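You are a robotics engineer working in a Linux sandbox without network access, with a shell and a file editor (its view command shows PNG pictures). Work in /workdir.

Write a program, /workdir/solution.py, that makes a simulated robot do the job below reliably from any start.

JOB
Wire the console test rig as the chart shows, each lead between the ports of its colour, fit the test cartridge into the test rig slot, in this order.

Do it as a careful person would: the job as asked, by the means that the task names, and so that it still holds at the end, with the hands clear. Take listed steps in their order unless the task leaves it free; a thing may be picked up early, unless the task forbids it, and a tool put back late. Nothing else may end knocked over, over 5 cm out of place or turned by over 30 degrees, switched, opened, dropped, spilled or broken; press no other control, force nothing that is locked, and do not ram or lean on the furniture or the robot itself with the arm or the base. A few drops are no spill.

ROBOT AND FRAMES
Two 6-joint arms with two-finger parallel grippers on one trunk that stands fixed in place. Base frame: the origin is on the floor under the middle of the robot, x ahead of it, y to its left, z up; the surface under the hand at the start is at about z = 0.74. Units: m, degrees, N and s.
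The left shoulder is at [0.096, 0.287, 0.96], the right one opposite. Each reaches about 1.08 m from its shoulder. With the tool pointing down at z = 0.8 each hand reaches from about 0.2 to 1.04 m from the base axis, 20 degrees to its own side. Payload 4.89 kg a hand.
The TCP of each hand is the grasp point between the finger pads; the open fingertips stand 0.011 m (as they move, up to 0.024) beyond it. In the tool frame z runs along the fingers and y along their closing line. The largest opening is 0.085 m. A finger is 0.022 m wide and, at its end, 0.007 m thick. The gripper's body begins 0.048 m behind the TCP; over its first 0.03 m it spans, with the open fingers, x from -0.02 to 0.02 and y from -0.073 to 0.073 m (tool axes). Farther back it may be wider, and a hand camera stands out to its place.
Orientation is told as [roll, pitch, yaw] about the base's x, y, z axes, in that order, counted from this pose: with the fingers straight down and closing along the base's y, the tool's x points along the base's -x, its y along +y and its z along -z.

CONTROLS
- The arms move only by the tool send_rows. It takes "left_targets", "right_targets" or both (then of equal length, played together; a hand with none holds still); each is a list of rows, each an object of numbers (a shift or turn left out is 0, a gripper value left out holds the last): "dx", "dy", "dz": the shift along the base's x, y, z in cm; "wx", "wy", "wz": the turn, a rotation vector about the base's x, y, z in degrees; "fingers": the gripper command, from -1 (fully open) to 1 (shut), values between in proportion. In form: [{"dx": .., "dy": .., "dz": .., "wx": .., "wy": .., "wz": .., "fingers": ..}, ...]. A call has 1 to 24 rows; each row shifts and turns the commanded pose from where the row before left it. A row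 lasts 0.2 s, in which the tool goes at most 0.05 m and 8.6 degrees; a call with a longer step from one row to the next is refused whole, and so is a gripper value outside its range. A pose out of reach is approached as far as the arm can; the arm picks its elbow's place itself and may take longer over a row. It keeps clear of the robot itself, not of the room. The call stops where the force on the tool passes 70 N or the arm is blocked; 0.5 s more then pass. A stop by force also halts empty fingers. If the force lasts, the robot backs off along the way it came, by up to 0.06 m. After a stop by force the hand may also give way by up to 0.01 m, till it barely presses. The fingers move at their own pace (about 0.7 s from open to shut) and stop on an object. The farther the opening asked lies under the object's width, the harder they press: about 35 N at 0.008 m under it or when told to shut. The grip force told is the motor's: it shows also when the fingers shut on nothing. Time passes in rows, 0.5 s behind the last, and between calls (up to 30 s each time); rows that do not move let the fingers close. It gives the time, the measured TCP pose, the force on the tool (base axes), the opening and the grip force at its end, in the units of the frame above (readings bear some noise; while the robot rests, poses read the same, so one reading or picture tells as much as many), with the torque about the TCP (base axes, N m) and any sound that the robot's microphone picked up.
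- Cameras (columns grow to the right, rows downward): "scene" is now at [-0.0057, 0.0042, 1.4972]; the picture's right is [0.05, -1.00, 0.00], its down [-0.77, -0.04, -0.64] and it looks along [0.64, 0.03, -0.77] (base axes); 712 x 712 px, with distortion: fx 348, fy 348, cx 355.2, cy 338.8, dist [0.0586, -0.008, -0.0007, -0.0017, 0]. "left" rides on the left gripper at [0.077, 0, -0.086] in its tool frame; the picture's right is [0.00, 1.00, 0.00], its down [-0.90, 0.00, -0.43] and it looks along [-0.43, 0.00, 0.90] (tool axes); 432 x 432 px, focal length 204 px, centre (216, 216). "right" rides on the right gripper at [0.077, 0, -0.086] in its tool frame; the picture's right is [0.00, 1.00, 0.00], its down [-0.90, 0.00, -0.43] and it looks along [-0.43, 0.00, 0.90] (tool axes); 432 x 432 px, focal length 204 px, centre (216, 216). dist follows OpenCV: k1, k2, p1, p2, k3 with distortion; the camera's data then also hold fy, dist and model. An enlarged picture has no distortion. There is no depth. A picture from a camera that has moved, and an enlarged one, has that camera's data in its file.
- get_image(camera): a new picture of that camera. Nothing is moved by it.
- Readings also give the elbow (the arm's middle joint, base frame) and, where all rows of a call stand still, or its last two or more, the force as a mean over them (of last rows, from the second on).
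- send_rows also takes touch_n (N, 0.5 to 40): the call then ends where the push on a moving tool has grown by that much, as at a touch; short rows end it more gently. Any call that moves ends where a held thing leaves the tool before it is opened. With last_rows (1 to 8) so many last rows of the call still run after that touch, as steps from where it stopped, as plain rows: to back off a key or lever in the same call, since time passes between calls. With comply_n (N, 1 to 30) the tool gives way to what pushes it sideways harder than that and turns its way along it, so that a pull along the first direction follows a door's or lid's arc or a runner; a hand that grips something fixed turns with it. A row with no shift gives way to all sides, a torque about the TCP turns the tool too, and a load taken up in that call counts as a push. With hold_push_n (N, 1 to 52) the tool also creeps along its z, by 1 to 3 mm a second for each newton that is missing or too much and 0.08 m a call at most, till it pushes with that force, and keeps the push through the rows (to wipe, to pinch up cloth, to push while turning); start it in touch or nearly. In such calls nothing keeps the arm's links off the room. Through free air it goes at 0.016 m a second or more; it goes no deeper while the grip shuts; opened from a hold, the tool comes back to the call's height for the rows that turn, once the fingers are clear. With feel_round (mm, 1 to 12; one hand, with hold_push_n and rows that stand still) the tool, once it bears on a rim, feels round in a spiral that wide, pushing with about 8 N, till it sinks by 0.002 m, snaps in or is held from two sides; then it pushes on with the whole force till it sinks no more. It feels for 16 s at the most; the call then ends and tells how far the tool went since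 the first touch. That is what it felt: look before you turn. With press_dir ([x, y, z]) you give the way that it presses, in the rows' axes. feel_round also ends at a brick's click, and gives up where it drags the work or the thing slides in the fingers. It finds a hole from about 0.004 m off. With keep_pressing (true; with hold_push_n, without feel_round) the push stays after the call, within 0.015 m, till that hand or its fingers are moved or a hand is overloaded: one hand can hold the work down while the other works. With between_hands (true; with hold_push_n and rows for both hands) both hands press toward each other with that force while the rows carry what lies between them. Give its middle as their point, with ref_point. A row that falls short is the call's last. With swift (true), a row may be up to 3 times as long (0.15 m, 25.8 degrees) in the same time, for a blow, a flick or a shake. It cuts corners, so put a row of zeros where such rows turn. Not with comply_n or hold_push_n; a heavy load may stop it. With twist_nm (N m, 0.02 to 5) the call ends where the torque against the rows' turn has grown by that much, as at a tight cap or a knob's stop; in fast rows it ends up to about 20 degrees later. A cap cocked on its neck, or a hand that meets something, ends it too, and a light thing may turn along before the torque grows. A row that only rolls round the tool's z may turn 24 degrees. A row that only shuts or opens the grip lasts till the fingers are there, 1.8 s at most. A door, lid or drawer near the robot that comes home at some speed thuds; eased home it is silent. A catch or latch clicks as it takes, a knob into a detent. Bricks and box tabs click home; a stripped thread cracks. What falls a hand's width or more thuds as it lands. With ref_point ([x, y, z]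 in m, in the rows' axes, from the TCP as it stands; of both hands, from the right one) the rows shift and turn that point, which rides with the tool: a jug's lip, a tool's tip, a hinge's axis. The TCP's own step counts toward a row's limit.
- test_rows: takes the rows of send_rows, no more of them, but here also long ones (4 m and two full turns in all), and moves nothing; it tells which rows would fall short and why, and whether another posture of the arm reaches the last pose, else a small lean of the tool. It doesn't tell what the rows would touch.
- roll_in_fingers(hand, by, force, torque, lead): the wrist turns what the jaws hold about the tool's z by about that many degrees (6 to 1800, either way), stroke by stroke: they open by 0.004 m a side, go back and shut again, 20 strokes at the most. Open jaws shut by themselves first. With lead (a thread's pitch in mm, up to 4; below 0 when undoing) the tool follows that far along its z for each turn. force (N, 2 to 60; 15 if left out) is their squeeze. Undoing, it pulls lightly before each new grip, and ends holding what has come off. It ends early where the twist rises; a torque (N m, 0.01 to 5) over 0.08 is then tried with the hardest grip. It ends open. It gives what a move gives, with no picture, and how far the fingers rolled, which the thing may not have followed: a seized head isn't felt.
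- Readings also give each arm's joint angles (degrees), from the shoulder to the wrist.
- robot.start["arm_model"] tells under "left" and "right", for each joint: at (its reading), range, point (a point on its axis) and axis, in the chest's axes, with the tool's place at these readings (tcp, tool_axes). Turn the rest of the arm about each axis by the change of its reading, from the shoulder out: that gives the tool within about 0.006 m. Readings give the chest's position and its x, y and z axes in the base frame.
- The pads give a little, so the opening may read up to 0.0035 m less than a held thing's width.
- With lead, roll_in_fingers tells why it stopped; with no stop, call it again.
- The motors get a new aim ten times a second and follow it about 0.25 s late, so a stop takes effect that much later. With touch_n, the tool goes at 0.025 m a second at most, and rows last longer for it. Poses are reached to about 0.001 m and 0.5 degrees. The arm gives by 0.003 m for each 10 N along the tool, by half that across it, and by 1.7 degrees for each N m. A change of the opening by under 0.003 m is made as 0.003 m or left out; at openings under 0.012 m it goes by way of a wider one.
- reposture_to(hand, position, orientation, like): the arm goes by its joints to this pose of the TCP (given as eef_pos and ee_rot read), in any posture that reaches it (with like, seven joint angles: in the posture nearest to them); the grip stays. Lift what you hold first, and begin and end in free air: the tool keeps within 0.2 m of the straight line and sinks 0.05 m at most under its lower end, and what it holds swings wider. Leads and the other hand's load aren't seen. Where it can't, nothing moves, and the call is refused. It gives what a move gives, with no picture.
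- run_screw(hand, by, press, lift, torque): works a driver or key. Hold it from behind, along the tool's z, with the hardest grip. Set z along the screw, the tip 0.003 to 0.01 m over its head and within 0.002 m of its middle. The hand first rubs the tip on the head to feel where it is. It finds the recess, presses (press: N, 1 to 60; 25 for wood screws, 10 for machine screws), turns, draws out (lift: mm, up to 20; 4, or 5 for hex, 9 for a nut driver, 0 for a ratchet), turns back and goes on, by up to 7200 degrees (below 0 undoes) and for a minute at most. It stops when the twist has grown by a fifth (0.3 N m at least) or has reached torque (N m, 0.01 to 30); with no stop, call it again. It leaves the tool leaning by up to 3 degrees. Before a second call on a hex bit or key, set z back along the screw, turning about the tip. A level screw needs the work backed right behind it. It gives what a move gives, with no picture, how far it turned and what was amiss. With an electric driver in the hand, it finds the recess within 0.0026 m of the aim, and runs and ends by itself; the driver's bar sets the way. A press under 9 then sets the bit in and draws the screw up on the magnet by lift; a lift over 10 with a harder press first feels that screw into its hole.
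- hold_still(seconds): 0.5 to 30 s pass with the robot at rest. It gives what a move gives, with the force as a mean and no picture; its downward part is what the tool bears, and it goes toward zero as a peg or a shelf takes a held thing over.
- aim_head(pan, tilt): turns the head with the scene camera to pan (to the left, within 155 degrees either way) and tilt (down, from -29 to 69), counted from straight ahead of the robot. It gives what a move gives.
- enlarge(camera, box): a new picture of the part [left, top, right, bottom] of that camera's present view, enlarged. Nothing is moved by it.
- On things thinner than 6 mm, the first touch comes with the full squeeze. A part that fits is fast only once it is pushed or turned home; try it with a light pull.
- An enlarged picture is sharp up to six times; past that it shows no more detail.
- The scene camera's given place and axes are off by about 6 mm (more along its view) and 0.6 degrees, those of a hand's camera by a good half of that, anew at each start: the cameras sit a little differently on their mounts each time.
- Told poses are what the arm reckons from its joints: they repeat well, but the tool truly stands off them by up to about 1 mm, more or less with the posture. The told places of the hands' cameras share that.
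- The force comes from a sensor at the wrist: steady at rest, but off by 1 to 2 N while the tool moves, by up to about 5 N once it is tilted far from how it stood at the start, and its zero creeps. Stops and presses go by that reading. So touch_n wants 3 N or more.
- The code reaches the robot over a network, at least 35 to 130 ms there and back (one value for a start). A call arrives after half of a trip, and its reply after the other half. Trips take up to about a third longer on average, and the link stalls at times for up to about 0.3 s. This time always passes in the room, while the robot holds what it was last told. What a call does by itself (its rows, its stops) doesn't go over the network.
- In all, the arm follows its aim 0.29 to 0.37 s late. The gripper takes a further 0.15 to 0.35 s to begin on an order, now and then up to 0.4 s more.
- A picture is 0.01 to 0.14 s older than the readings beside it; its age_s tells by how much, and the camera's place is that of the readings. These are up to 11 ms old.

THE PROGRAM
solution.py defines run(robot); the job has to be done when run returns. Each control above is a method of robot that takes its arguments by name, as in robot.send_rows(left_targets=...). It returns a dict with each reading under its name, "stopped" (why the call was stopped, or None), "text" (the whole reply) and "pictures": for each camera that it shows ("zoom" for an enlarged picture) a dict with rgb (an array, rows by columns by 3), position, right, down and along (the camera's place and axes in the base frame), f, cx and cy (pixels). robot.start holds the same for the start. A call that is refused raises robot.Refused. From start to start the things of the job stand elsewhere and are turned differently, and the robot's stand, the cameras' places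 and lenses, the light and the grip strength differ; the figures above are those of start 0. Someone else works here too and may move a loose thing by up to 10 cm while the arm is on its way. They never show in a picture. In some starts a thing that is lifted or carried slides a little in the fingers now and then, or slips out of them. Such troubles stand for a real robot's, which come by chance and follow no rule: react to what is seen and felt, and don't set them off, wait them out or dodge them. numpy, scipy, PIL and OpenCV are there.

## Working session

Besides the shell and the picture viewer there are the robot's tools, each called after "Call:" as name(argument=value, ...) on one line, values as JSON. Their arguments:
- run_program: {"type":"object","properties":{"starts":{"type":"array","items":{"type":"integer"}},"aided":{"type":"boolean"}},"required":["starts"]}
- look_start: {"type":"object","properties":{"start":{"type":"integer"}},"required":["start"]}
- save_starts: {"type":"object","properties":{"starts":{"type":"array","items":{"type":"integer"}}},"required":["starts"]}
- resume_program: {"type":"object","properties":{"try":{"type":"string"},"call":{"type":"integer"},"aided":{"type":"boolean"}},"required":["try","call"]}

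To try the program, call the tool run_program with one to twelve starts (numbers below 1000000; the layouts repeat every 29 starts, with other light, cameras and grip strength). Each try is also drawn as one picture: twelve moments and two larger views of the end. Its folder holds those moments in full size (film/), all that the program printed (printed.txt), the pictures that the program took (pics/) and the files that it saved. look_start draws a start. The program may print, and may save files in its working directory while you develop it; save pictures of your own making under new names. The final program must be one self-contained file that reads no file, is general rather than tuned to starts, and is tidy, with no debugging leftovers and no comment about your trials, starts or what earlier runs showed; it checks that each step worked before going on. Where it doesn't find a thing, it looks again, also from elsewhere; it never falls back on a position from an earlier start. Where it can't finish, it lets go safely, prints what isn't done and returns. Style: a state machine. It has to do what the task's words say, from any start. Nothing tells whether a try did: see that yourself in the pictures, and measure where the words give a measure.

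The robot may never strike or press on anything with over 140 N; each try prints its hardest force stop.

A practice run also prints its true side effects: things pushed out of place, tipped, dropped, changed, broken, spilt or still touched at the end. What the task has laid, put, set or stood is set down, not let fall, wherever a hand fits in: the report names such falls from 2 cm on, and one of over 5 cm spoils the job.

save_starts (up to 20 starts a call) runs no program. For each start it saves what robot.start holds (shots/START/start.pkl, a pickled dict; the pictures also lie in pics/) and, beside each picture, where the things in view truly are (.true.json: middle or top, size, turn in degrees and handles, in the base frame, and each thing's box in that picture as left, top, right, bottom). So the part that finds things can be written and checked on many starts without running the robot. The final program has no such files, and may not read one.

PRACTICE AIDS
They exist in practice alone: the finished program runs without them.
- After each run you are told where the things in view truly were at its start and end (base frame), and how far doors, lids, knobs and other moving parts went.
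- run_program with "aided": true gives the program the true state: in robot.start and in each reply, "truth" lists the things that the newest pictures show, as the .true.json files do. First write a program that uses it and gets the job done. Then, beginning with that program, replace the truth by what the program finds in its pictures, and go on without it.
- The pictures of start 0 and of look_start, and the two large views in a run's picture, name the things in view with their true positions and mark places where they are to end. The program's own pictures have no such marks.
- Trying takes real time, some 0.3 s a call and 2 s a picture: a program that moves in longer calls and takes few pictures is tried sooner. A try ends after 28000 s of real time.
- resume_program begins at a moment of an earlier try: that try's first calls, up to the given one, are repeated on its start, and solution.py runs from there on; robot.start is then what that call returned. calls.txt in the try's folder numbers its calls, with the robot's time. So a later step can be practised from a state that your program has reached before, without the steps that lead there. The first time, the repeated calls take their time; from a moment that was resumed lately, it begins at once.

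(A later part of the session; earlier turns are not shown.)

View /workdir/runs/022_start303/film.png

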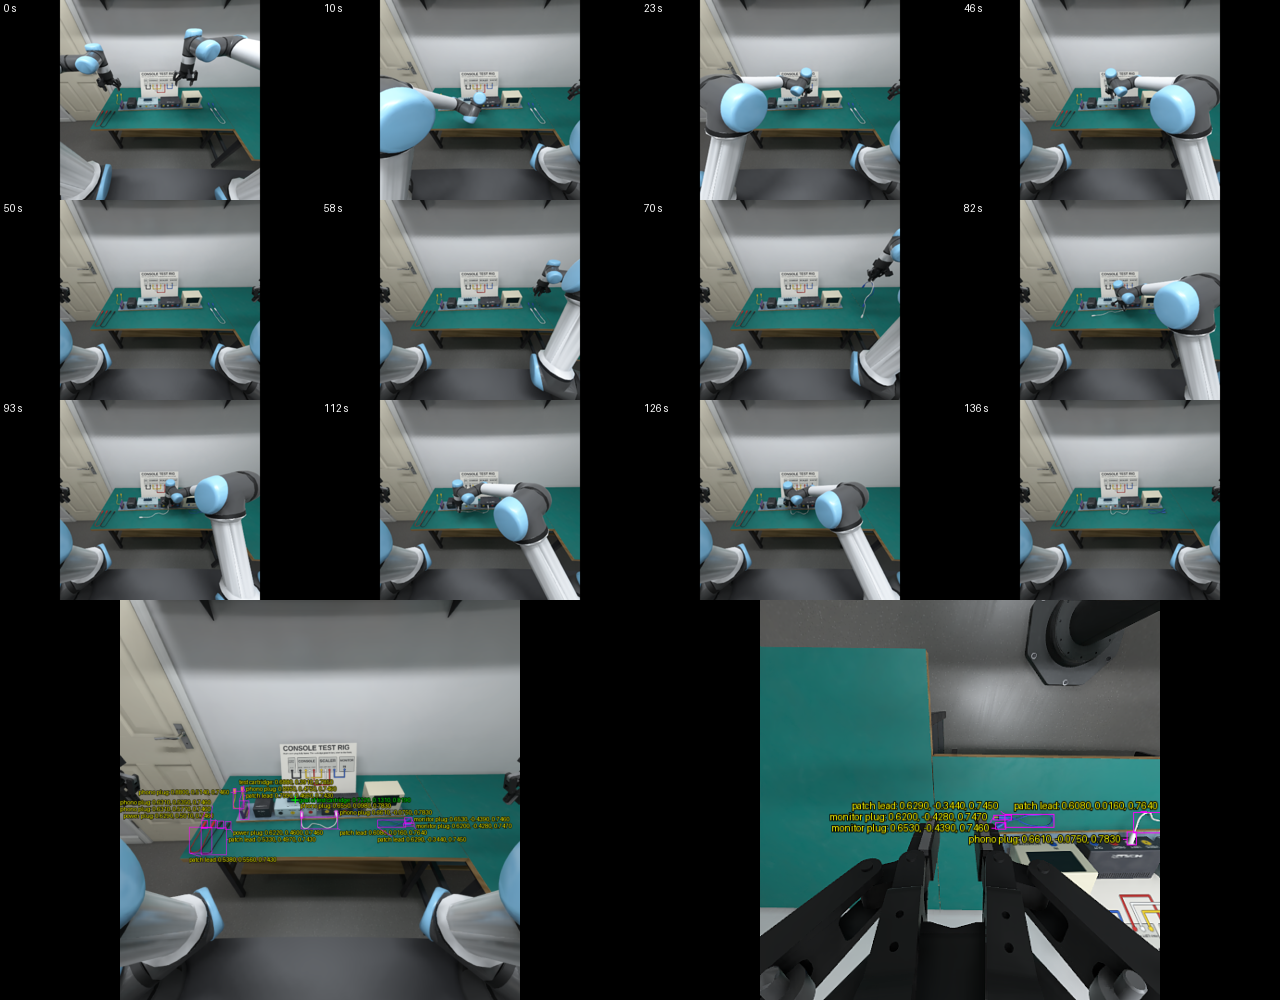

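```bash
cd /workdir; cat runs/022_start303/calls.txt | tr '\n' ';' ; ls runs/022_start303/pics | grep png | tr '\n' ' '; cat dev/p6_job.py
```

```text
1 2.1 s send_rows;2 5.0 s send_rows;3 5.0 s get_image;4 5.1 s enlarge;5 8.8 s send_rows;6 8.8 s enlarge;7 10.2 s send_rows;8 10.2 s enlarge;9 12.9 s send_rows;10 13.0 s enlarge;11 17.0 s send_rows;12 17.0 s enlarge;13 20.0 s send_rows;14 20.1 s enlarge;15 22.8 s send_rows;16 26.9 s send_rows;17 31.4 s send_rows;18 31.5 s enlarge;19 33.7 s send_rows;20 33.7 s enlarge;21 36.4 s send_rows;22 36.4 s enlarge;23 40.2 s send_rows;24 40.2 s enlarge;25 42.8 s send_rows;26 42.8 s enlarge;27 45.6 s send_rows;28 49.6 s send_rows;29 49.7 s get_image;30 49.8 s enlarge;31 50.1 s get_image;32 50.2 s enlarge;33 50.6 s get_image;34 50.7 s enlarge;35 55.5 s send_rows;36 55.6 s enlarge;37 57.8 s send_rows;38 57.9 s enlarge;39 60.6 s send_rows;40 60.7 s enlarge;41 61.8 s send_rows;42 62.7 s send_rows;43 64.7 s send_rows;44 66.0 s send_rows;45 69.8 s send_rows;46 75.1 s send_rows;47 79.2 s send_rows;48 82.0 s send_rows;49 82.1 s enlarge;50 85.0 s send_rows;51 85.1 s enlarge;52 87.4 s send_rows;53 88.3 s send_rows;54 89.4 s send_rows;55 93.2 s send_rows;56 94.7 s send_rows;57 96.4 s send_rows;58 97.8 s send_rows;59 100.5 s send_rows;60 100.6 s enlarge;61 104.8 s send_rows;62 104.9 s enlarge;63 106.0 s send_rows;64 106.9 s send_rows;65 109.2 s send_rows;66 110.7 s send_rows;67 112.1 s send_rows;68 114.0 s send_rows;69 114.1 s enlarge;70 117.0 s send_rows;71 117.1 s enlarge;72 119.4 s send_rows;73 120.3 s send_rows;74 121.3 s send_rows;75 124.6 s send_rows;76 126.0 s send_rows;77 127.3 s send_rows;78 128.8 s send_rows;79 133.0 s send_rows;80 133.1 s enlarge;81 136.0 s send_rows;000_left.png 000_right.png 000_scene.png 003_scene.png 004_zoom.png 006_zoom.png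 009_zoom.png 011_zoom.png 014_zoom.png 016_zoom.png 022_zoom.png 024_zoom.png 026_zoom.png 029_zoom.png 031_zoom.png 035_scene.png 036_zoom.png 037_scene.png 038_zoom.png 039_scene.png 040_zoom.png 042_zoom.png 045_zoom.png 047_zoom.png 060_zoom.png 062_zoom.png 074_zoom.png 076_zoom.png 085_zoom.png 087_zoom.png 099_zoom.png 
# ------------------------------------------------------------------ the job

LANE_X = -0.080            # leads are carried and laid along this strip in front of the rig
HANG_Z = 1.100             # a lead that is held this high hangs clear of the bench
OVERHANG = 0.080           # it hangs down this far behind the front of a plug that is held level
HOVER_Z = 0.815            # a plug that is held this high passes over the seated ones
LANDING = 0.235            # a laid lead's free plug ends about this far from the seated one
MOST_PIVOT = 9.0           # a plug that seems to have turned farther in the fingers is misread
MAX_TURNS = 14             # how often the work on one lead, or on the cartridge, may be taken up
FREE_SPOT = point(0.040, 0.520, BENCH_Z)       # beside the rig, and clear once the leads are wired


@dataclass
class Lead:
    """What is known of one lead."""
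    colour: str
    seated: list = field(default_factory=list)     # the ports (their y) in which its plugs sit
    layings: list = field(default_factory=list)    # the ways (first port and trail) in which it was laid
    reached: list = field(default_factory=list)    # the places at which a hand has gone for its plugs
    place: np.ndarray = None                       # roughly where a loose plug of it lies
    turns: int = 0                                 # how often the work on it was taken up
    has_waited: bool = False                       # whether another lead was let go before it

    @property
    def least_pitch(self):
        """The gripper has to lean back farther from the taller units: the monitor and the supply."""
        return {"blue": 15.0, "black": 8.0}.get(self.colour, 5.0)

    @property
    def free_ports(self):
        return [y for y in PORTS[self.colour] if y not in self.seated]

    def tries_at(self, plug):
        """How often a hand has gone for a plug where it now lies."""
        return sum(np.linalg.norm(plug.front - place) < 0.01 for place in self.reached)


class Job:
    """The state machine. Each state is a method that does one step and returns the next state."""

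    def __init__(self, robot):
        self.robot = robot
        self.hands = Hand(robot, "left"), Hand(robot, "right")
        self.leads = [Lead(colour) for colour in ("blue", "red", "white", "yellow", "black")]
        self.scene_frame = Frame()
        self.hand = None           # the hand at work; the other one is parked
        self.lead = None           # the lead at work
        self.plug = None           # its plug that is to be taken
        self.footing = None        # where the fingers can stand to take it
        self.hold = None           # how it sits in the fingers
        self.port = None           # the y of the port that it goes to
        self.trail = None          # the side of that port (1: left) on which the rest of the lead lies
        self.pushes = 0            # how often it has been pushed in vain
        self.redone = []           # the ports whose plugs looked loose and were put in anew
        self.cartridge_place = np.mean(STORED_CARTRIDGE, axis=0)
        self.cartridge = None      # its pose as last seen
        self.grasp = None          # how it sits in the fingers
        self.cartridge_turns = 0
        self.surveys = 0
        self.trouble = None

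    def run(self):
        state = self.survey
        while state:
            LOG('state', state.__name__, self)
            try:
                state = state()
            except self.robot.Refused as refusal:
                state = None if state == self.give_up else self.fail(f"a call was refused ({refusal})")

    def fail(self, trouble):
        self.trouble = trouble
        return self.give_up

    def use(self, hand):
        """Make a hand the one at work (or none), with the other one out of the way."""
        if self.hand and self.hand is not hand:
            self.hand.park()
        self.hand = hand

    def hand_for(self, *poses):
        """A hand that reaches the poses, if possible the one at work, else the nearer one."""
        able = [hand for hand in self.hands if all(map(hand.reaches, poses))]
        if self.hand in able:
            return self.hand
        return min(able or self.hands, key=lambda hand: hand.bearing(poses[0])[1])

    # ---- finding the rig

    def scene_view(self, place, size):
        """An enlarged view of the head's camera round a place. Both hands should be parked."""
        whole = View(self.robot.get_image(camera="scene")["pictures"]["scene"], self.scene_frame)
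        middle = np.clip(whole.project(place), size / 2, len(whole.rgb) - size / 2)
        box = [float(v) for v in np.r_[middle - size / 2, middle + size / 2]]
        return View(self.robot.enlarge(camera="scene", box=box)["pictures"]["zoom"], self.scene_frame)

    def survey(self):
        """Find the rig roughly with the head's camera."""
        self.surveys += 1
        if self.surveys > 4:
            return self.fail("the rig was not found")
        for hand in self.hands:
            hand.park()
        self.hand, self.scene_frame = None, Frame()
        for attempt, (pan, x, size) in enumerate(((0, 0.68, 320), (0, 0.68, 240), (15, 0.6, 400), (-15, 0.8, 400))):
            if attempt:
                self.robot.aim_head(pan=pan, tilt=48)
            frame = find_rig(self.scene_view(point(x, x * np.tan(np.radians(pan)), PORT_Z), size))
            if frame:
                self.scene_frame = frame
                return self.calibrate
        return self.survey

    def calibrate(self):
        """With each hand, measure the rig's place and the camera's mount from views of the ports."""
        for hand in self.hands:
            self.use(hand)
            hand.set_frame(self.scene_frame)
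            sightings = self.sight_ports() if self.sight_rig() else []
            if len(sightings) < 6:
                return self.survey
            frame, mount, misses = adjust(hand.frame, sightings)
            LOG('calib', hand.name, frame, mount, misses)
            if np.median(misses) > 0.0008:
                return self.survey
            hand.set_frame(frame)
            hand.mount = mount
            hand.grip(WIDE_OPENING)
        self.spot_leads()
        return self.choose_lead

    def sight_rig(self):
        """Find the rig roughly with the hand's camera. False if it was not found."""
        hand, middle = self.hand, port_at(0.015)
        for distance, pitch in ((0.26, 25), (0.32, 20), (0.24, 35)):
            hand.travel(hand.viewpoint(middle, distance, 0.0, pitch), opening=MAX_OPENING)
            frame = find_rig(hand.look(middle, 300))
            if frame:
                hand.set_frame(hand.frame.then(frame))
                return True
        return False

    def sight_ports(self):
        """Sightings (picture, port y, pixel) of the ports from several sides."""
        hand, sightings = self.hand, []
        for y, yaw, pitch in ((0.0, 0, 45), (0.1, -35, 30), (0.1, 35, 30), (-0.05, 0, 20)):
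            middle = port_at(y * hand.side + 0.02)
            hand.move(hand.viewpoint(middle, 0.22, yaw * hand.side, pitch).shifted(-0.02 * X))
            view = hand.look(middle, 240)
            found = [(port, find_port(view, port)) for ports in PORTS.values() for port in ports]
            sightings += [(view.picture, port, pixel) for port, pixel in found if pixel is not None]
        return sightings

    def spot_leads(self):
        """Note roughly where the leads' loose plugs lie, with the head's camera."""
        self.use(None)
        places = [point(0.08, y, BENCH_Z) for y in (0.5, 0.0, -0.5)]
        plans = [Plan(self.scene_view(place, 220), place, half=360) for place in places]
        for lead in self.leads:
            plugs = [plug for plan in plans for plug in plan.plugs(lead.colour, 0.6)] if lead.free_ports else []
            if plugs:
                lead.place = max(plugs, key=lambda plug: plug.score).front
            LOG('spot', lead.colour, lead.place)

    # ---- taking a plug

    def choose_lead(self):
        """Take up the first lead that is not yet wired."""
        self.lead = next((lead for lead in self.leads if lead.free_ports), None)
        if not self.lead:
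            return self.check_wiring
        self.lead.turns += 1
        if self.lead.turns > MAX_TURNS:
            return self.fail(f"the {self.lead.colour} lead could not be plugged in")
        return self.find_plug

    def search_places(self):
        """Places at which to look for the lead's loose plugs, the likeliest first."""
        if self.lead.place is not None:
            yield self.lead.place
        self.spot_leads()
        if self.lead.place is not None:
            yield self.lead.place
        if not self.lead.seated:
            for side in (1, -1):
                for x, y in ((0.22, 0.50), (0.02, 0.56), (-0.18, 0.54), (LANE_X, 0.30), (LANE_X, 0.08)):
                    yield point(x, y * side, LYING_Z)

    def look_down(self, place):
        """A plan of the bench round a place, from a hand's camera."""
        middle = open_place(place)
        self.use(self.hand_for(Pose(middle + 0.15 * Z), *self.port_poses()))
        self.hand.travel(self.hand.overview(middle, 0.23 if self.lead.seated else 0.28), opening=WIDE_OPENING)
        return Plan(self.hand.look(middle + 0.02 * X, 230), middle)

    def search_plans(self):
        """Plans of each likely place in turn, and of where the lead's cord runs from there."""
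        for place in self.search_places():
            plan = self.look_down(place - (0.02 if self.lead.seated else 0.07) * X)
            yield plan
            farther = plan.way_on(self.lead.colour)
            if farther is not None:
                yield self.look_down(farther)

    def find_plug(self):
        """Look down on the lead till a loose plug is found, and choose the one to take."""
        lead = self.lead
        for plan in self.search_plans():
            plugs = [plug for plug in plan.plugs(lead.colour) if plug.score > SURE]
            LOG('found', plugs, plan)
            if plugs:
                break
        else:
            return self.lay_anew() if lead.seated else self.fail(f"the {lead.colour} lead was not found")
        lead.place = plugs[0].front
        plugs = [plug for plug in plugs if self.hold_for(plug)]
        self.plug = max(plugs, key=lambda plug: self.ease(plug, plan), default=None)
        self.footing = self.plug and plan.footing(self.plug, lead.colour)
        if lead.seated:
            is_promising = self.plug and lead.tries_at(self.plug) < 2 and (self.footing or len(lead.layings) > 2)
            return self.sight_plug if is_promising else self.lay_anew()
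        on_top = plan.lead_across(lead.colour)
        if (on_top or not self.footing) and not lead.has_waited and self.let_go_first(on_top, plan):
            return self.choose_lead
        return self.sight_plug if self.plug else self.fail(f"no {lead.colour} plug is in reach")

    def lay_anew(self):
        """The lead's free plug can't be taken where it is: the seated one has to come out."""
        self.port = self.lead.seated[0]
        return self.unplug

    def port_poses(self):
        """Poses that the hand needs to put the lead's second plug in; none for the first."""
        if not self.lead.seated:
            return []
        y = self.lead.free_ports[0]
        return [Hold.usual(15.0).pose(port_at(y)), Pose(point(LANE_X, y, HOVER_Z), 80.0, 10.0)]

    def let_go_first(self, on_top, plan):
        """Put the lead behind the loose lead that is in its way. False if there is none."""
        others = [lead for lead in self.leads if not (lead is self.lead or lead.seated or lead.has_waited)]
        near = np.linalg.norm(plan.places - self.lead.place, axis=-1) < 0.04
        for other in others:
            if other.colour == on_top or (not on_top and plan.pieces(other.colour)[near].sum() > 100):
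                self.leads.remove(other)
                self.leads.insert(self.leads.index(self.lead), other)
                self.lead.has_waited = True
                return True
        return False

    def hold_for(self, plug):
        """The most upright hold with which the hand can take a plug, or None."""
        for pitch in np.arange(self.lead.least_pitch + max(plug.pitch, 0.0), 41.0, 5.0):
            pose = self.grasp_pose(plug, Hold.usual(pitch))
            if all(self.hand.reaches(pose.shifted(z * Z)) for z in (0.0, 0.05)) and pose.clearance() > 0.003:
                return Hold.usual(pitch)
        return None

    def grasp_pose(self, plug, hold):
        return self.hand.within_wrist_range(hold.pose(point(*plug.front[:2], LYING_Z), plug.yaw))

    def ease(self, plug, plan):
        """Untried plugs with room beside them are the easiest to take, then those nearer the rig's middle."""
        back, opening = plan.footing(plug, self.lead.colour) or (0.06, 0.0)
        return ((opening - back) / 2 - 0.03 * self.lead.tries_at(plug)
                - 0.0003 * self.hold_for(plug).level - 0.01 * abs(plug.front[1]))
< truncated lines 268-354 >
...)
        self.lead.layings.append((self.port, self.trail))

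    def hanging(self, x, y, z=HANG_Z):
        """A pose in which the held plug is at y and z, and the rest of its lead hangs down at x."""
        for nose_up in np.arange(0.0, 60.0 - self.hold.level, 5.0):
            pose = self.hold.pose(point(x + OVERHANG * np.cos(np.radians(nose_up)) ** 2, y, z), 0.0, nose_up)
            if self.hand.reaches(pose):
                break
        return pose

    def lay_lead(self):
        """Lift the lead clear, carry it round the board and draw its free end along the lane."""
        hand = self.hand
        self.choose_port()
        x, y, _ = self.hold.plug(hand.pose).at(-0.1)
        if x > BOARD[0][0] - 0.1 and abs(y) > BOARD[1][1] - 0.1:
            y = np.sign(y) * max(abs(y), BOARD[1][1] + 0.06)
        hand.move(hand.pose.shifted(0.05 * Z), self.hanging(x, y), speed=0.16, smoothing=5)
        lane = LANE_X - (0.025, 0.045, 0.01)[(len(self.lead.layings) - 1) % 3]
        laying = [self.hanging(lane, self.port + self.trail * beside, z)
                  for beside, z in ((0.31, HANG_Z), (0.30, 1.02), (0.21, 0.98), (0.12, 0.91))]
        if self.holds_plug():
            hand.move(self.hanging(lane, y), laying[0], smoothing=5)
        if not self.holds_plug():
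            return self.recover
        self.lead.place = point(LANE_X - 0.02, self.port + LANDING * self.trail, LYING_Z)
        LOG('hang', self)
        hand.move(*laying[1:], speed=0.1, smoothing=3)
        return self.check_hold

    def recover(self):
        """The plug has left the fingers: look for it where it fell."""
        if not self.lead.seated:
            self.lead.place = point(*self.hand.pose.position[:2], LYING_Z) - 0.04 * X
        self.hand.move(self.hand.pose.at_least(TRAVEL_Z), opening=WIDE_OPENING)
        self.hold = None
        return self.choose_lead

    # ---- putting a plug in

    def check_hold(self):
        """Point the plug along the lane, where the bench is behind it, and see how it sits."""
        hand, colour = self.hand, self.lead.colour
        place = point(LANE_X, self.port + 0.03 * self.trail, HOVER_Z)
        pitch = np.clip(self.hold.level - 15.0, 10.0, 25.0)
        hand.move(pose_with(self.hold.front, place, -80.0 * self.trail, pitch), speed=0.12)
        if not self.holds_plug():
            return self.recover
        guess = self.hold.plug(hand.actual)
        view = hand.look(guess.at(-0.015), 80)
        fits = fit_ends(guess, colour, view), fit_plug(guess, colour, view, (0.003, 0.001, 1.0))[0]
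        likely = [fit for fit in fits if abs(fit.pitch - guess.pitch) < MOST_PIVOT]
        plug = next((fit for fit in likely if is_borne_out(fit, colour, view, least_sides=0.0)), None)
        LOG('inhand', guess, plug or guess, plug is not None, plug is fits[0], view, self)
        if plug:
            self.hold = Hold.of(plug, hand.actual)
        elif self.lead.turns < MAX_TURNS / 2:
            return self.put_down
        stands_out = self.hold.pose(port_at(self.port)).clearance() > 0.001
        return self.sight_port if stands_out else self.put_down

    def sight_port(self):
        """See the port from close by, for the rig may have shifted."""
        hand, port = self.hand, port_at(self.port)
        for side in (self.trail, -self.trail):
            beside = point(-0.045, self.port + 0.06 * side, HOVER_Z)
            hand.move(pose_with(self.hold.front, beside, 0.0, 20.0), speed=0.12)
            view = hand.look(port, 90)
            pixel = find_port(view, self.port)
            LOG('port', None if pixel is None else view.at_height(pixel, PORT_Z) - port)
            if pixel is not None:
                hand.set_frame(hand.frame.then(Frame(view.at_height(pixel, PORT_Z) - port)))
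                return self.push_plug
        self.put_down()
        return self.choose_lead if self.sight_slot() else self.survey

    def push_plug(self):
        """Push the plug home: straight at first, and after a miss by feel. Then try it with a light pull."""
        hand = self.hand
        port, pin = port_at(self.port), PIN_LENGTH[self.lead.colour]
        nose_up = (1.0, 4.0, 8.0)[self.pushes]
        tip = self.hold.front + pin * tool_axes(0.0, self.hold.level)[0]

        def tip_at(x):
            return pose_with(tip, port + x * X, 0.0, self.hold.level + nose_up)

        before = tip_at(-0.012)
        hand.move(before.shifted((HOVER_Z - PORT_Z) * Z), before, speed=0.08)
        hand.settle()
        hand.move(tip_at(-0.003), speed=0.03)
        if not self.holds_plug():
            return self.recover
        hand.sounds = ""
        if self.pushes:
            hand.feel_in(X, 24)
        else:
            hand.move(tip_at(pin + 0.012), speed=0.008, touch_n=22)
        LOG('pushed', hand.sounds, self.hold.plug(hand.actual).front - port, hand.read('force'), self)
        if hand.is_fast(-X):
            return self.release_plug
        hand.shift(-(pin + 0.012) * X, speed=0.03)
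        hand.shift((HOVER_Z - PORT_Z) * Z, speed=0.08)
        self.pushes += 1
        return self.check_hold if self.pushes < 3 else self.put_down

    def release_plug(self):
        self.hand.grip(WIDE_OPENING)
        self.hand.shift(0.05 * Z - 0.01 * X, speed=0.08)
        self.lead.seated.append(self.port)
        self.hold = None
        return self.choose_lead

    def unplug(self):
        """Draw the plug out of its port, to put it in anew."""
        lead = self.lead
        self.hold, self.pushes = Hold.usual(lead.least_pitch), 0
        pose = self.hold.pose(port_at(self.port))
        self.use(self.hand_for(pose))
        hand = self.hand
        hand.travel(pose.shifted(0.03 * Z), opening=WIDE_OPENING)
        hand.move(pose, touch_n=5)
        hand.grip(0.0)
        lead.seated.remove(self.port)
        if not self.holds_plug():
            return self.recover
        hand.shift(-(PIN_LENGTH[lead.colour] + 0.02) * X, speed=0.02)
        return self.raise_plug if lead.seated else self.lay_lead

    def check_wiring(self):
        """Look down on the plugs, and put in anew any that stands out farther than its neighbours."""
        for middle in sorted((0.25, 0.10, -0.07, -0.23), key=lambda y: -y * self.hand.side):
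            place = port_at(middle) - 0.03 * X
            self.use(self.hand_for(Pose(port_at(middle) + 0.18 * Z)))
            self.hand.travel(self.hand.viewpoint(place, 0.26))
            view = self.hand.look(place, 140)
            plugs = [(lead, y, gap_at_port(y, lead.colour, view))
                     for lead in self.leads for y in lead.seated if abs(y - middle) < 0.07]
            least = np.clip(min(gap for _, _, gap in plugs), 0.0, 0.005)
            LOG('wiring', view, middle, [gap for _, _, gap in plugs])
            for lead, y, gap in plugs:
                if gap > least + 0.004 and self.redone.count(y) < 2:
                    self.lead, self.port, lead.place = lead, y, point(LANE_X, y, LYING_Z)
                    self.redone.append(y)
                    return self.unplug
        return self.find_cartridge

    # ---- the cartridge

    def sight_slot(self):
        """Measure the rig's place anew by the slot, seen from above. False if that was not found."""
        hand = self.hand
        for distance in (0.22, 0.28):
            hand.travel(hand.viewpoint(SLOT, distance))
            frame = find_slot(hand.look(SLOT, 130))
            LOG('slot', frame and (frame.to_base(SLOT) - SLOT, frame.yaw))
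            if frame:
                hand.set_frame(hand.frame.then(frame))
                return True
        return False

    def cartridge_places(self):
        """Places at which to look for the cartridge, the likeliest first."""
        yield self.cartridge_place
        self.use(None)
        view = self.scene_view(point(0.0, 0.25, PORT_Z), 300)
        pixels = cartridge_pixels(view)
        if pixels is not None:
            yield view.at_height(pixels.mean(axis=0), PORT_Z)
        for x, y in ((0.08, 0.50), (0.12, 0.28), (0.12, 0.05), (-0.10, 0.10), (-0.10, 0.40)):
            yield point(x, y, PORT_Z)

    def find_cartridge(self):
        """Measure the slot, then look down on likely places till the cartridge is seen."""
        self.cartridge_turns += 1
        if self.cartridge_turns > MAX_TURNS:
            return self.fail("the cartridge could not be fitted")
        hand = self.hands[0]
        self.use(hand)
        self.sight_slot()
        for place in self.cartridge_places():
            self.use(hand)
            hand.travel(hand.overview(place, 0.28), opening=MAX_OPENING)
            view = hand.look(place, 260)
            pixels = cartridge_pixels(view)
            if pixels is not None:
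                self.cartridge_place = view.at_height(pixels.mean(axis=0), 0.81)
                return self.sight_cartridge
        return self.find_cartridge if self.cartridge_turns < 3 else self.fail("the cartridge was not found")

    def sight_cartridge(self):
        """Look at the cartridge from above and from its sides, till its pose and its label are seen."""
        hand, place = self.hand, self.cartridge_place
        views, self.cartridge = [], None
        for yaw, pitch in ((0, 0), (90, 35), (0, 35), (-90, 35), (-150, 30), (150, 30)):
            pose = hand.viewpoint(place, 0.22, yaw, pitch)
            if not hand.reaches(pose) or pose.clearance(WIRED_RIG, MAX_OPENING) < 0.02:
                continue
            hand.travel(pose)
            view = hand.look(place, 170)
            if cartridge_pixels(view) is not None:
                views.append(view)
                self.cartridge = fit_cartridge(views) if len(views) > 1 else None
            if self.cartridge:
                place = self.cartridge.middle
                if self.cartridge.label_seen:
                    break
        self.cartridge_place = place
        LOG('cartridge', self.cartridge)
        return self.take_cartridge if self.cartridge else self.find_cartridge

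    def standing_pose(self, grasp):
        """A pose in which the hand can stand the cartridge on the free spot, or None."""
        for yaw in (0, -45, 45, -90, 90, -135, 135):
            pose = grasp.standing(FREE_SPOT, yaw)
            poses = pose, pose.backed_off(0.05), pose.at_least(TRAVEL_Z)
            if all(map(self.hand.reaches, poses)) and pose.clearance(WIRED_RIG, grasp.opening) > 0.006:
                return pose
        return None

    def take_cartridge(self):
        """Grip the cartridge by its top if it stands upright; else so that it can be turned."""
        hand = self.hand
        grasp = next(filter(self.standing_pose, grasps(self.cartridge, hand)), None)
        LOG('grasp', grasp)
        if not grasp:
            return self.fail("the fingers can't get at the cartridge")
        hand.travel(grasp.pose.backed_off(0.05), opening=grasp.opening)
        if not self.cartridge.shows_in(hand.look(self.cartridge.middle, 200)):
            return self.find_cartridge
        hand.settle()
        if not hand.move(grasp.pose, touch_n=4):
            hand.move(hand.pose.backed_off(0.002))
        hand.grip(0.0)
        self.grasp = grasp
        short = (grasp.pose.position - hand.actual.position) @ grasp.pose.axes[:, 2]
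        LOG('taken', hand.width, short)
        if not self.holds_cartridge() or short > 0.008:
            return self.release_cartridge(self.find_cartridge)
        grasp.foot = (grasp.pose.carries(grasp.foot) - hand.actual.position) @ hand.actual.axes * (1, 0, 1)
        return self.stand_cartridge if grasp.slot_yaw is None else self.push_cartridge

    def holds_cartridge(self):
        return abs(self.hand.width - self.grasp.width) < 0.004

    def release_cartridge(self, next_state):
        """Open the fingers and draw them clear, then go on with the given state."""
        hand = self.hand
        hand.grip(self.grasp.opening)
        hand.move(hand.pose.backed_off(0.05), speed=0.06)
        self.cartridge_place = hand.pose.carries(0.09 * Z)
        self.cartridge_place[2] = PORT_Z
        self.grasp = None
        return next_state

    def stand_cartridge(self):
        """Stand the cartridge on the bench beside the rig, to take it anew from there."""
        hand, pose = self.hand, self.standing_pose(self.grasp)
        hand.travel(pose.shifted(0.025 * Z), speed=0.1)
        if self.holds_cartridge():
            hand.move(pose.shifted(-0.008 * Z), speed=0.01, touch_n=4)
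        return self.release_cartridge(self.find_cartridge)

    def push_cartridge(self):
        """Carry the cartridge to the slot and push it home: straight at first, and after a miss by feel."""
        hand, grasp = self.hand, self.grasp
        over = hand.within_wrist_range(grasp.standing(SLOT + 0.02 * Z, grasp.slot_yaw))
        lifted = hand.pose.shifted(0.02 * Z).at_least(over.position[2])
        hand.move(lifted, Pose(lifted.position, over.yaw), over, speed=0.1)
        if not self.holds_cartridge():
            return self.release_cartridge(self.find_cartridge)
        hand.settle()
        hand.move(over)
        hand.sounds = ""
        hand.move(over.shifted(-(0.02 + SLOT_DEPTH + 0.009) * Z), speed=0.01, touch_n=24)
        LOG('cpush', hand.sounds, hand.actual.carries(grasp.foot) - SLOT, hand.read('force'))
        if "snap" not in hand.sounds and self.holds_cartridge():
            hand.move(hand.actual.shifted(0.003 * Z), speed=0.02)
            hand.feel_in(-Z, 26)
            LOG('cfeel', hand.sounds, hand.actual.carries(grasp.foot) - SLOT, hand.read('force'))
        if hand.is_fast(Z):
            return self.release_cartridge(self.check_cartridge)
        hand.move(over, speed=0.03)
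        return self.stand_cartridge if self.holds_cartridge() else self.release_cartridge(self.find_cartridge)

    def check_cartridge(self):
        """See from the front that the cartridge stands in the slot and shows its label."""
        fitted = Cartridge(SLOT + (CARTRIDGE_SIZE[2] / 2 - SLOT_DEPTH) * Z, np.eye(3))
        for pitch in (35, 50):
            self.hand.travel(self.hand.viewpoint(fitted.middle, 0.24, 0.0, pitch), opening=MAX_OPENING)
            contrast = fitted.label_contrast(self.hand.look(fitted.middle, 130))
            LOG('label', contrast)
            if contrast > 0.35:
                return self.finish
        return self.find_cartridge

    # ---- the end

    def finish(self):
        self.use(None)
        print("Done: the rig is wired and the cartridge is fitted.")

    def give_up(self):
        """Let go safely, clear the hands away and tell what is left."""
        if self.hold:
            self.put_down()
        if self.grasp:
            self.stand_cartridge()
        self.use(None)
        left = [f"the {lead.colour} lead" for lead in self.leads if lead.free_ports] + ["the cartridge"]
        print(f"Stopped, as {self.trouble}. Not done: {', '.join(left)}.")


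def run(robot):
    Job(robot).run()
```

```bash
cd /workdir && python3 - <<'E'
import cv2,numpy as np
d='runs/022_start303/'
ims=[cv2.resize(cv2.imread(d+f'pics/{n}_zoom.png'),(520,520)) for n in ('042','045','047','099')]
a=cv2.imread(d+'film/06_70s.png'); print(a.shape)
ims.append(cv2.resize(a[40:260,340:560],(520,520)))
a=cv2.imread(d+'film/07_82s.png'); 
ims.append(cv2.resize(a[100:320,300:520],(520,520)))
cv2.imwrite('tmp/a.png',np.vstack([np.hstack(ims[:3]),np.hstack(ims[3:])]))
E
sed -n 265,358p dev/p6_job.py
```

```text
(400, 640, 3)
        back, opening = plan.footing(plug, self.lead.colour) or (0.06, 0.0)
        return ((opening - back) / 2 - 0.03 * self.lead.tries_at(plug)
                - 0.0003 * self.hold_for(plug).level - 0.01 * abs(plug.front[1]))

    def sight_plug(self):
        """Stand the hand over the plug and measure it from close by."""
        hand, colour = self.hand, self.lead.colour
        self.lead.reached.append(self.plug.front)
        hand.travel(self.grasp_pose(self.plug, self.hold_for(self.plug)).shifted(0.05 * Z))
        view = hand.look(self.plug.at(-0.012), 110)
        flat, _, _ = fit_plug(self.plug, colour, view, (0.003, 0.002, 4.0))
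        fits = fit_ends(flat, colour, view, resting=True), flat
        plug = next((fit for fit in fits if is_borne_out(fit, colour, view) and self.hold_for(fit)), None)
        LOG('close', self.plug, plug or flat, plug is not None, plug is not flat, view)
        self.plug = plug
        return self.take_plug if plug else self.choose_lead

    def take_plug(self):
        """Stand the fingers on the bench beside the plug and grip it.

        Where something lies too near, they come down farther back and slide forward.
        """
        hand, plug = self.hand, self.plug
        pose = self.grasp_pose(plug, self.hold_for(plug))
        back, opening = self.footing or (0.0, NARROW_OPENING)
        if pose.shifted(-back * turn(plug.yaw)[:, 0]).clearance() < 0.003:
            back, opening = 0.0, NARROW_OPENING
        landing = pose.shifted(-back * turn(plug.yaw)[:, 0])
        hand.move(landing.shifted(0.014 * Z), speed=0.12, opening=opening)
        hand.settle()
        hand.move(landing.shifted(0.008 * Z), landing.shifted(-0.004 * Z), speed=0.015, touch_n=4)
        if back:
            gliding_z = max(hand.actual.position[2], pose.position[2]) + 0.0005
            hand.move(landing.at_least(gliding_z))
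            hand.grip(NARROW_OPENING + 0.001)
            hand.move(pose.at_least(gliding_z), speed=0.015, touch_n=10)
        hand.grip(0.0)
        self.hold = Hold.of(plug, hand.actual)
        self.hold.front[1] = 0.0
        self.pushes = 0
        LOG('gripped', plug, (back, opening), hand.actual.position - pose.position, hand.width, self.hold)
        if not self.holds_plug():
            return self.put_down
        return self.raise_plug if self.lead.seated else self.lay_lead

    def raise_plug(self):
        """Lift the second plug of a lead over the seated ones."""
        self.port = self.lead.free_ports[0]
        self.trail = np.sign(self.lead.seated[0] - self.port)
        self.hand.shift((HOVER_Z + 0.015 - self.hold.plug(self.hand.pose).front[2]) * Z, speed=0.12)
        return self.check_hold

    def holds_plug(self):
        return 0.009 < self.hand.width < 0.0145

    def put_down(self):
        """Set down on the bench whatever the fingers hold, and let go."""
        hand = self.hand
        if hand.width > 0.002:
            pose = hand.pose
            if pose.position[2] > BOARD_Z + FINGERTIP:
                y = self.lead.seated[0] - 0.2 * self.trail if self.lead.seated else pose.position[1]
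                pose = self.hold.pose(point(LANE_X, y, LYING_Z), -60 * self.trail)
                hand.move(pose.at_least(hand.pose.position[2]), pose.shifted(0.02 * Z), speed=0.12)
                hand.move(pose.shifted(0.005 * Z), pose.shifted(-0.003 * Z), speed=0.012, touch_n=4)
            self.lead.place = pose.position
        hand.grip(WIDE_OPENING)
        hand.shift(0.06 * Z, speed=0.1)
        self.hold = None
        return self.choose_lead

    # ---- laying a lead

    def choose_port(self):
        """Choose the first plug's port, and the side on which the free plug lands clear of wired leads."""
        wired = [PORTS[lead.colour] for lead in self.leads if not lead.free_ports]

        def cost(choice):
            port, trail = choice
            landing = port + trail * LANDING
            room = min([max(landing - left, right - landing) for left, right in wired] + [0.045])
            has_to_cross = (sum(PORTS[self.lead.colour]) - 2 * port) * trail < 0
            reached = (self.hand.reaches(self.hold.pose(port_at(port)))
                       and self.hand.reaches(Pose(point(LANE_X, port + 0.05 * trail, HOVER_Z), -80.0 * trail, 10.0))
                       and self.hand.reaches(self.hanging(LANE_X, landing)))
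            LOG('choice', choice, room, reached)
            return (-max(room, 0.0) + 0.01 * has_to_cross - 0.005 * trail + (not reached)
                    + 0.006 * self.lead.layings.count(choice))

        self.port, self.trail = min(product(self.lead.free_ports, (1, -1)), key=cost)
        self.lead.layings.append((self.port, self.trail))

    def hanging(self, x, y, z=HANG_Z):
        """A pose in which the held plug is at y and z, and the rest of its lead hangs down at x."""
```

View /workdir/tmp/a.png

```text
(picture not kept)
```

```bash
cd /workdir && cat dev/p5_hand.py
```

```text
# ------------------------------------------------------------------ the hands

def fingertip(opening):
    """How far the fingertips stand beyond the TCP at an opening."""
    return FINGERTIP - FINGER_LINK + np.sqrt(FINGER_LINK ** 2 - (opening / 2 - 0.006) ** 2)


@cache
def tool_places(opening):
    """Places that fill the gripper at an opening, in the tool frame."""
    fingers, knuckles = opening / 2 + 0.016, min(opening / 2 + 0.039, 0.073)
    boxes = (((-0.011, -fingers, -0.016), (0.011, fingers, fingertip(opening))),
             ((-0.020, -knuckles, -0.045), (0.020, knuckles, fingertip(opening) - 0.040)), *TOOL_BODY)
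    return np.vstack([box_points(box, 7) for box in boxes])


@dataclass
class Pose:
    """A pose of the TCP."""
    position: np.ndarray
    yaw: float = 0.0
    pitch: float = 0.0

    @property
    def axes(self):
        return tool_axes(self.yaw, self.pitch)

    def shifted(self, shift):
        return Pose(self.position + shift, self.yaw, self.pitch)

    def at_least(self, z):
        return self.shifted(max(z - self.position[2], 0.0) * Z)

    def carries(self, places):
        """Where places given in the tool frame lie."""
        return self.position + places @ self.axes.T

    def backed_off(self, distance):
        return self.shifted(-distance * self.axes[:, 2])

    def clearance(self, boxes=RIG, opening=2 * PLUG_RADIUS):
        """How far the tool stands from the boxes."""
        places = self.carries(tool_places(opening))
        return min(np.linalg.norm(places - np.clip(places, *box), axis=1).min() for box in boxes)


def pose_with(tool_place, place, yaw, pitch):
    """The pose that brings a place in the tool frame to `place`."""
    return Pose(place - tool_axes(yaw, pitch) @ tool_place, yaw, pitch)


class Hand:
    """One arm with its gripper and camera, and the rig frame as this arm measures it."""

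    def __init__(self, robot, name):
        self.robot, self.name = robot, name
        self.side = 1 if name == "left" else -1
        self.reply = robot.start
        self.sounds = ""           # what was heard since this was last cleared
        self.frame, self.mount = Frame(), np.zeros(6)
        self.aim = position, axes = self.measured()
        camera = View(robot.start["pictures"][name], self.frame)
        self.size, self.focal, self.centre = len(camera.rgb), camera.f, camera.centre + 0.5
        self.eye, self.eye_axes = (camera.position - position) @ axes, axes.T @ camera.axes

    # ---- readings

    def read(self, key):
        return np.array(self.reply[f"{self.name}_{key}"])

    def measured(self):
        """The TCP's measured position and axes."""
        axes = Rotation.from_euler("xyz", self.read("ee_rot"), degrees=True).as_matrix()
        return self.frame.to_rig(self.read("eef_pos")), self.frame.axes.T @ axes @ POINTING_DOWN

    def as_pose(self, position, axes):
        """A pose whose yaw is counted as far round as the wrist is turned."""
        yaw = np.degrees(np.arctan2(-axes[0, 1], axes[1, 1]))
        pitch = np.degrees(np.arctan2((turn(yaw).T @ axes)[0, 2], -axes[2, 2]))
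        joints = self.read("joint angles")
        wrist = self.side * (joints[6] - joints[0]) - self.frame.yaw
        return Pose(position, wrist + wrap(yaw - wrist), pitch)

    @property
    def pose(self):
        """The commanded pose, which rows count from."""
        return self.as_pose(*self.aim)

    @property
    def actual(self):
        return self.as_pose(*self.measured())

    @property
    def width(self):
        return float(self.read("gripper_width"))

    def set_frame(self, frame):
        position, axes = self.aim
        self.aim = frame.to_rig(self.frame.to_base(position)), frame.axes.T @ self.frame.axes @ axes
        self.frame = frame

    # ---- reach

    def bearing(self, pose):
        """The heading of the arm's plane (base frame), and how far out and up the wrist is in it."""
        wrist = self.frame.to_base(pose.carries(-0.242 * Z)) - point(0.06, 0.42 * self.side, 0.96)
        out = np.sqrt(max(wrist[0] ** 2 + wrist[1] ** 2 - 0.133 ** 2, 1e-6))
        heading = np.arctan2(wrist[1], wrist[0]) + self.side * np.arctan2(0.133, out)
        return np.degrees(heading), out, wrist[2]

    def reaches(self, pose):
        heading, out, up = self.bearing(pose)
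        plane = turn(heading)
        link = unit(np.cross(self.frame.axes @ pose.axes[:, 2], plane[:, 1])) @ plane
        return np.hypot(out - 0.1 * link[0], up - 0.1 * link[2]) < 0.802

    def within_wrist_range(self, pose):
        """The pose, with its yaw turned by whole turns into the wrist's range."""
        middle = self.bearing(pose)[0] - self.frame.yaw
        return Pose(pose.position, middle + wrap(pose.yaw - middle), pose.pitch)

    def leaning(self, tool_place, place, yaw, least_pitch):
        """The most upright pose in reach that brings a place in the tool frame to `place`."""
        poses = [pose_with(tool_place, place, yaw, pitch) for pitch in np.arange(least_pitch, 56.0, 5.0)]
        return next(filter(self.reaches, poses), poses[-1])

    # ---- moving

    def send(self, rows, **options):
        for first in range(0, len(rows), 24):
            self.reply = self.robot.send_rows(**{f"{self.name}_targets": rows[first:first + 24]}, **options)
            self.sounds += self.reply["text"].partition("heard:")[2].partition("\n")[0]
            if self.reply["stopped"]:
                return False
        return True

    def path(self, poses, speed, smoothing):
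        """Poses, one to a row, along straight lines through the given ones."""
        corners = [np.r_[pose.position, pose.yaw, pose.pitch] for pose in (self.pose, *poses)]
        steps = [corners[0]] * (smoothing - 1)
        for start, end in zip(corners, corners[1:]):
            count = max(np.linalg.norm((end - start)[:3]) / (speed * ROW_TIME),
                        np.linalg.norm((end - start)[3:]) / 8.0, 1.0)
            steps += list(np.linspace(start, end, int(np.ceil(count)) + 1)[1:])
        steps += [corners[-1]] * (smoothing - 1)
        means = np.lib.stride_tricks.sliding_window_view(steps, smoothing, axis=0).mean(axis=-1)
        return [Pose(mean[:3], *mean[3:]) for mean in means]

    def move(self, *poses, speed=0.22, smoothing=1, opening=None, **options):
        """Go through the poses. False if the call was stopped or fell short.

        A smoothing of several rows starts and ends gently and rounds the corners.
        """
        position, axes = start = self.aim
        rows = []
        for pose in self.path(poses, speed, smoothing):
            shift = self.frame.axes @ (pose.position - position) * 100
            spin = self.frame.axes @ Rotation.from_matrix(pose.axes @ axes.T).as_rotvec(degrees=True)
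            rows.append(dict(zip(("dx", "dy", "dz", "wx", "wy", "wz"), map(float, np.r_[shift, spin]))))
            position, axes = pose.position, pose.axes
        if opening is not None:
            rows[0]["fingers"] = self.fingers(opening)
        finished = self.send(rows, **options)
        reached, reached_axes = self.measured()
        on_course = Rotation.from_matrix(reached_axes @ axes.T).magnitude() < np.radians(3)
        feels = "touch_n" in options
        LOG('move', self.name, finished, self.reply['stopped'], reached - position, np.degrees(Rotation.from_matrix(reached_axes @ axes.T).magnitude()), poses[-1], options)
        if finished and on_course and (feels or np.linalg.norm(reached - position) < 0.008):
            self.aim = position, axes
            return True
        if feels and on_course:
            line = unit(position - start[0])
            self.aim = start[0] + line * ((reached - start[0]) @ line), axes
        else:
            self.aim = reached, reached_axes
        return False

    def shift(self, shift, **options):
        return self.move(self.pose.shifted(shift), **options)

    def settle(self):
        """Let the arm come to rest, and count further rows from where it then is."""
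        self.send([{"dx": 0.0}])
        LOG('settle', self.measured()[0] - self.aim[0], Rotation.from_matrix(self.measured()[1] @ self.aim[1].T).as_rotvec(degrees=True))
        self.aim = self.measured()

    def feel_in(self, way, force):
        """Press the held thing along a way, and feel round with it till it sinks in."""
        self.send([{"dx": 0.0}] * 5, hold_push_n=force, feel_round=5, press_dir=(self.frame.axes @ way).tolist())
        self.aim = self.measured()

    def is_fast(self, way_out):
        """Whether the held thing has snapped in, and holds against a light pull."""
        if "snap" not in self.sounds:
            return False
        self.sounds = ""
        if not self.reply["stopped"]:
            self.move(self.actual, speed=0.02)
        gave_way = self.shift(0.008 * way_out, speed=0.003, touch_n=4)
        return not gave_way and "pop" not in self.sounds

    def travel(self, pose, **options):
        """Go to a pose by way of the free air over the rig and in front of the chart."""
        def way_out(end):
            way = [end.at_least(TRAVEL_Z)] if end.position[2] < TRAVEL_Z - 0.01 else []
            if end.position[0] > TRAVEL_X + 0.01 and abs(self.pose.position[1] - pose.position[1]) > 0.1:
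                way.append(end.at_least(TRAVEL_Z).shifted((TRAVEL_X - end.position[0]) * X))
            return way

        return self.move(*filter(self.reaches, way_out(self.pose) + way_out(pose)[::-1]), pose, **options)

    def park(self):
        aside = Pose(self.frame.to_rig(point(0.42, 0.55 * self.side, 1.12)), -self.frame.yaw)
        self.move(self.pose.at_least(TRAVEL_Z), aside)

    @staticmethod
    def fingers(opening):
        return float(np.clip(1 - 2 * opening / MAX_OPENING, -1, 1))

    def grip(self, opening):
        self.send([{"fingers": self.fingers(opening)}])

    # ---- seeing

    def look(self, place, size):
        """An enlarged view, `size` pixels of the camera's picture wide, round a place."""
        position, axes = self.aim
        local = ((place - position) @ axes - self.eye) @ self.eye_axes - self.mount[:3]
        middle = np.clip(self.centre + self.focal * local[:2] / local[2], size / 2, self.size - size / 2)
        box = [float(v) for v in np.r_[middle - size / 2, middle + size / 2]]
        picture = self.robot.enlarge(camera=self.name, box=box)["pictures"]["zoom"]
        return View(picture, self.frame, self.mount)

    def viewpoint(self, place, distance, yaw=0.0, least_pitch=0.0):
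        """A pose from which the camera sees a place clear of the fingers."""
        return self.leaning(self.eye + distance * Z, place, yaw, least_pitch)

    def overview(self, place, distance):
        """A viewpoint over a place, as upright and as near to the distance as the rig allows."""
        poses = [self.viewpoint(place, distance + more, 0.0, pitch)
                 for pitch, more in product((0.0, 15.0, 30.0, 45.0), (0.0, 0.04))]
        return next((pose for pose in poses if pose.clearance(RIG, MAX_OPENING) > 0.015), poses[-1])
```

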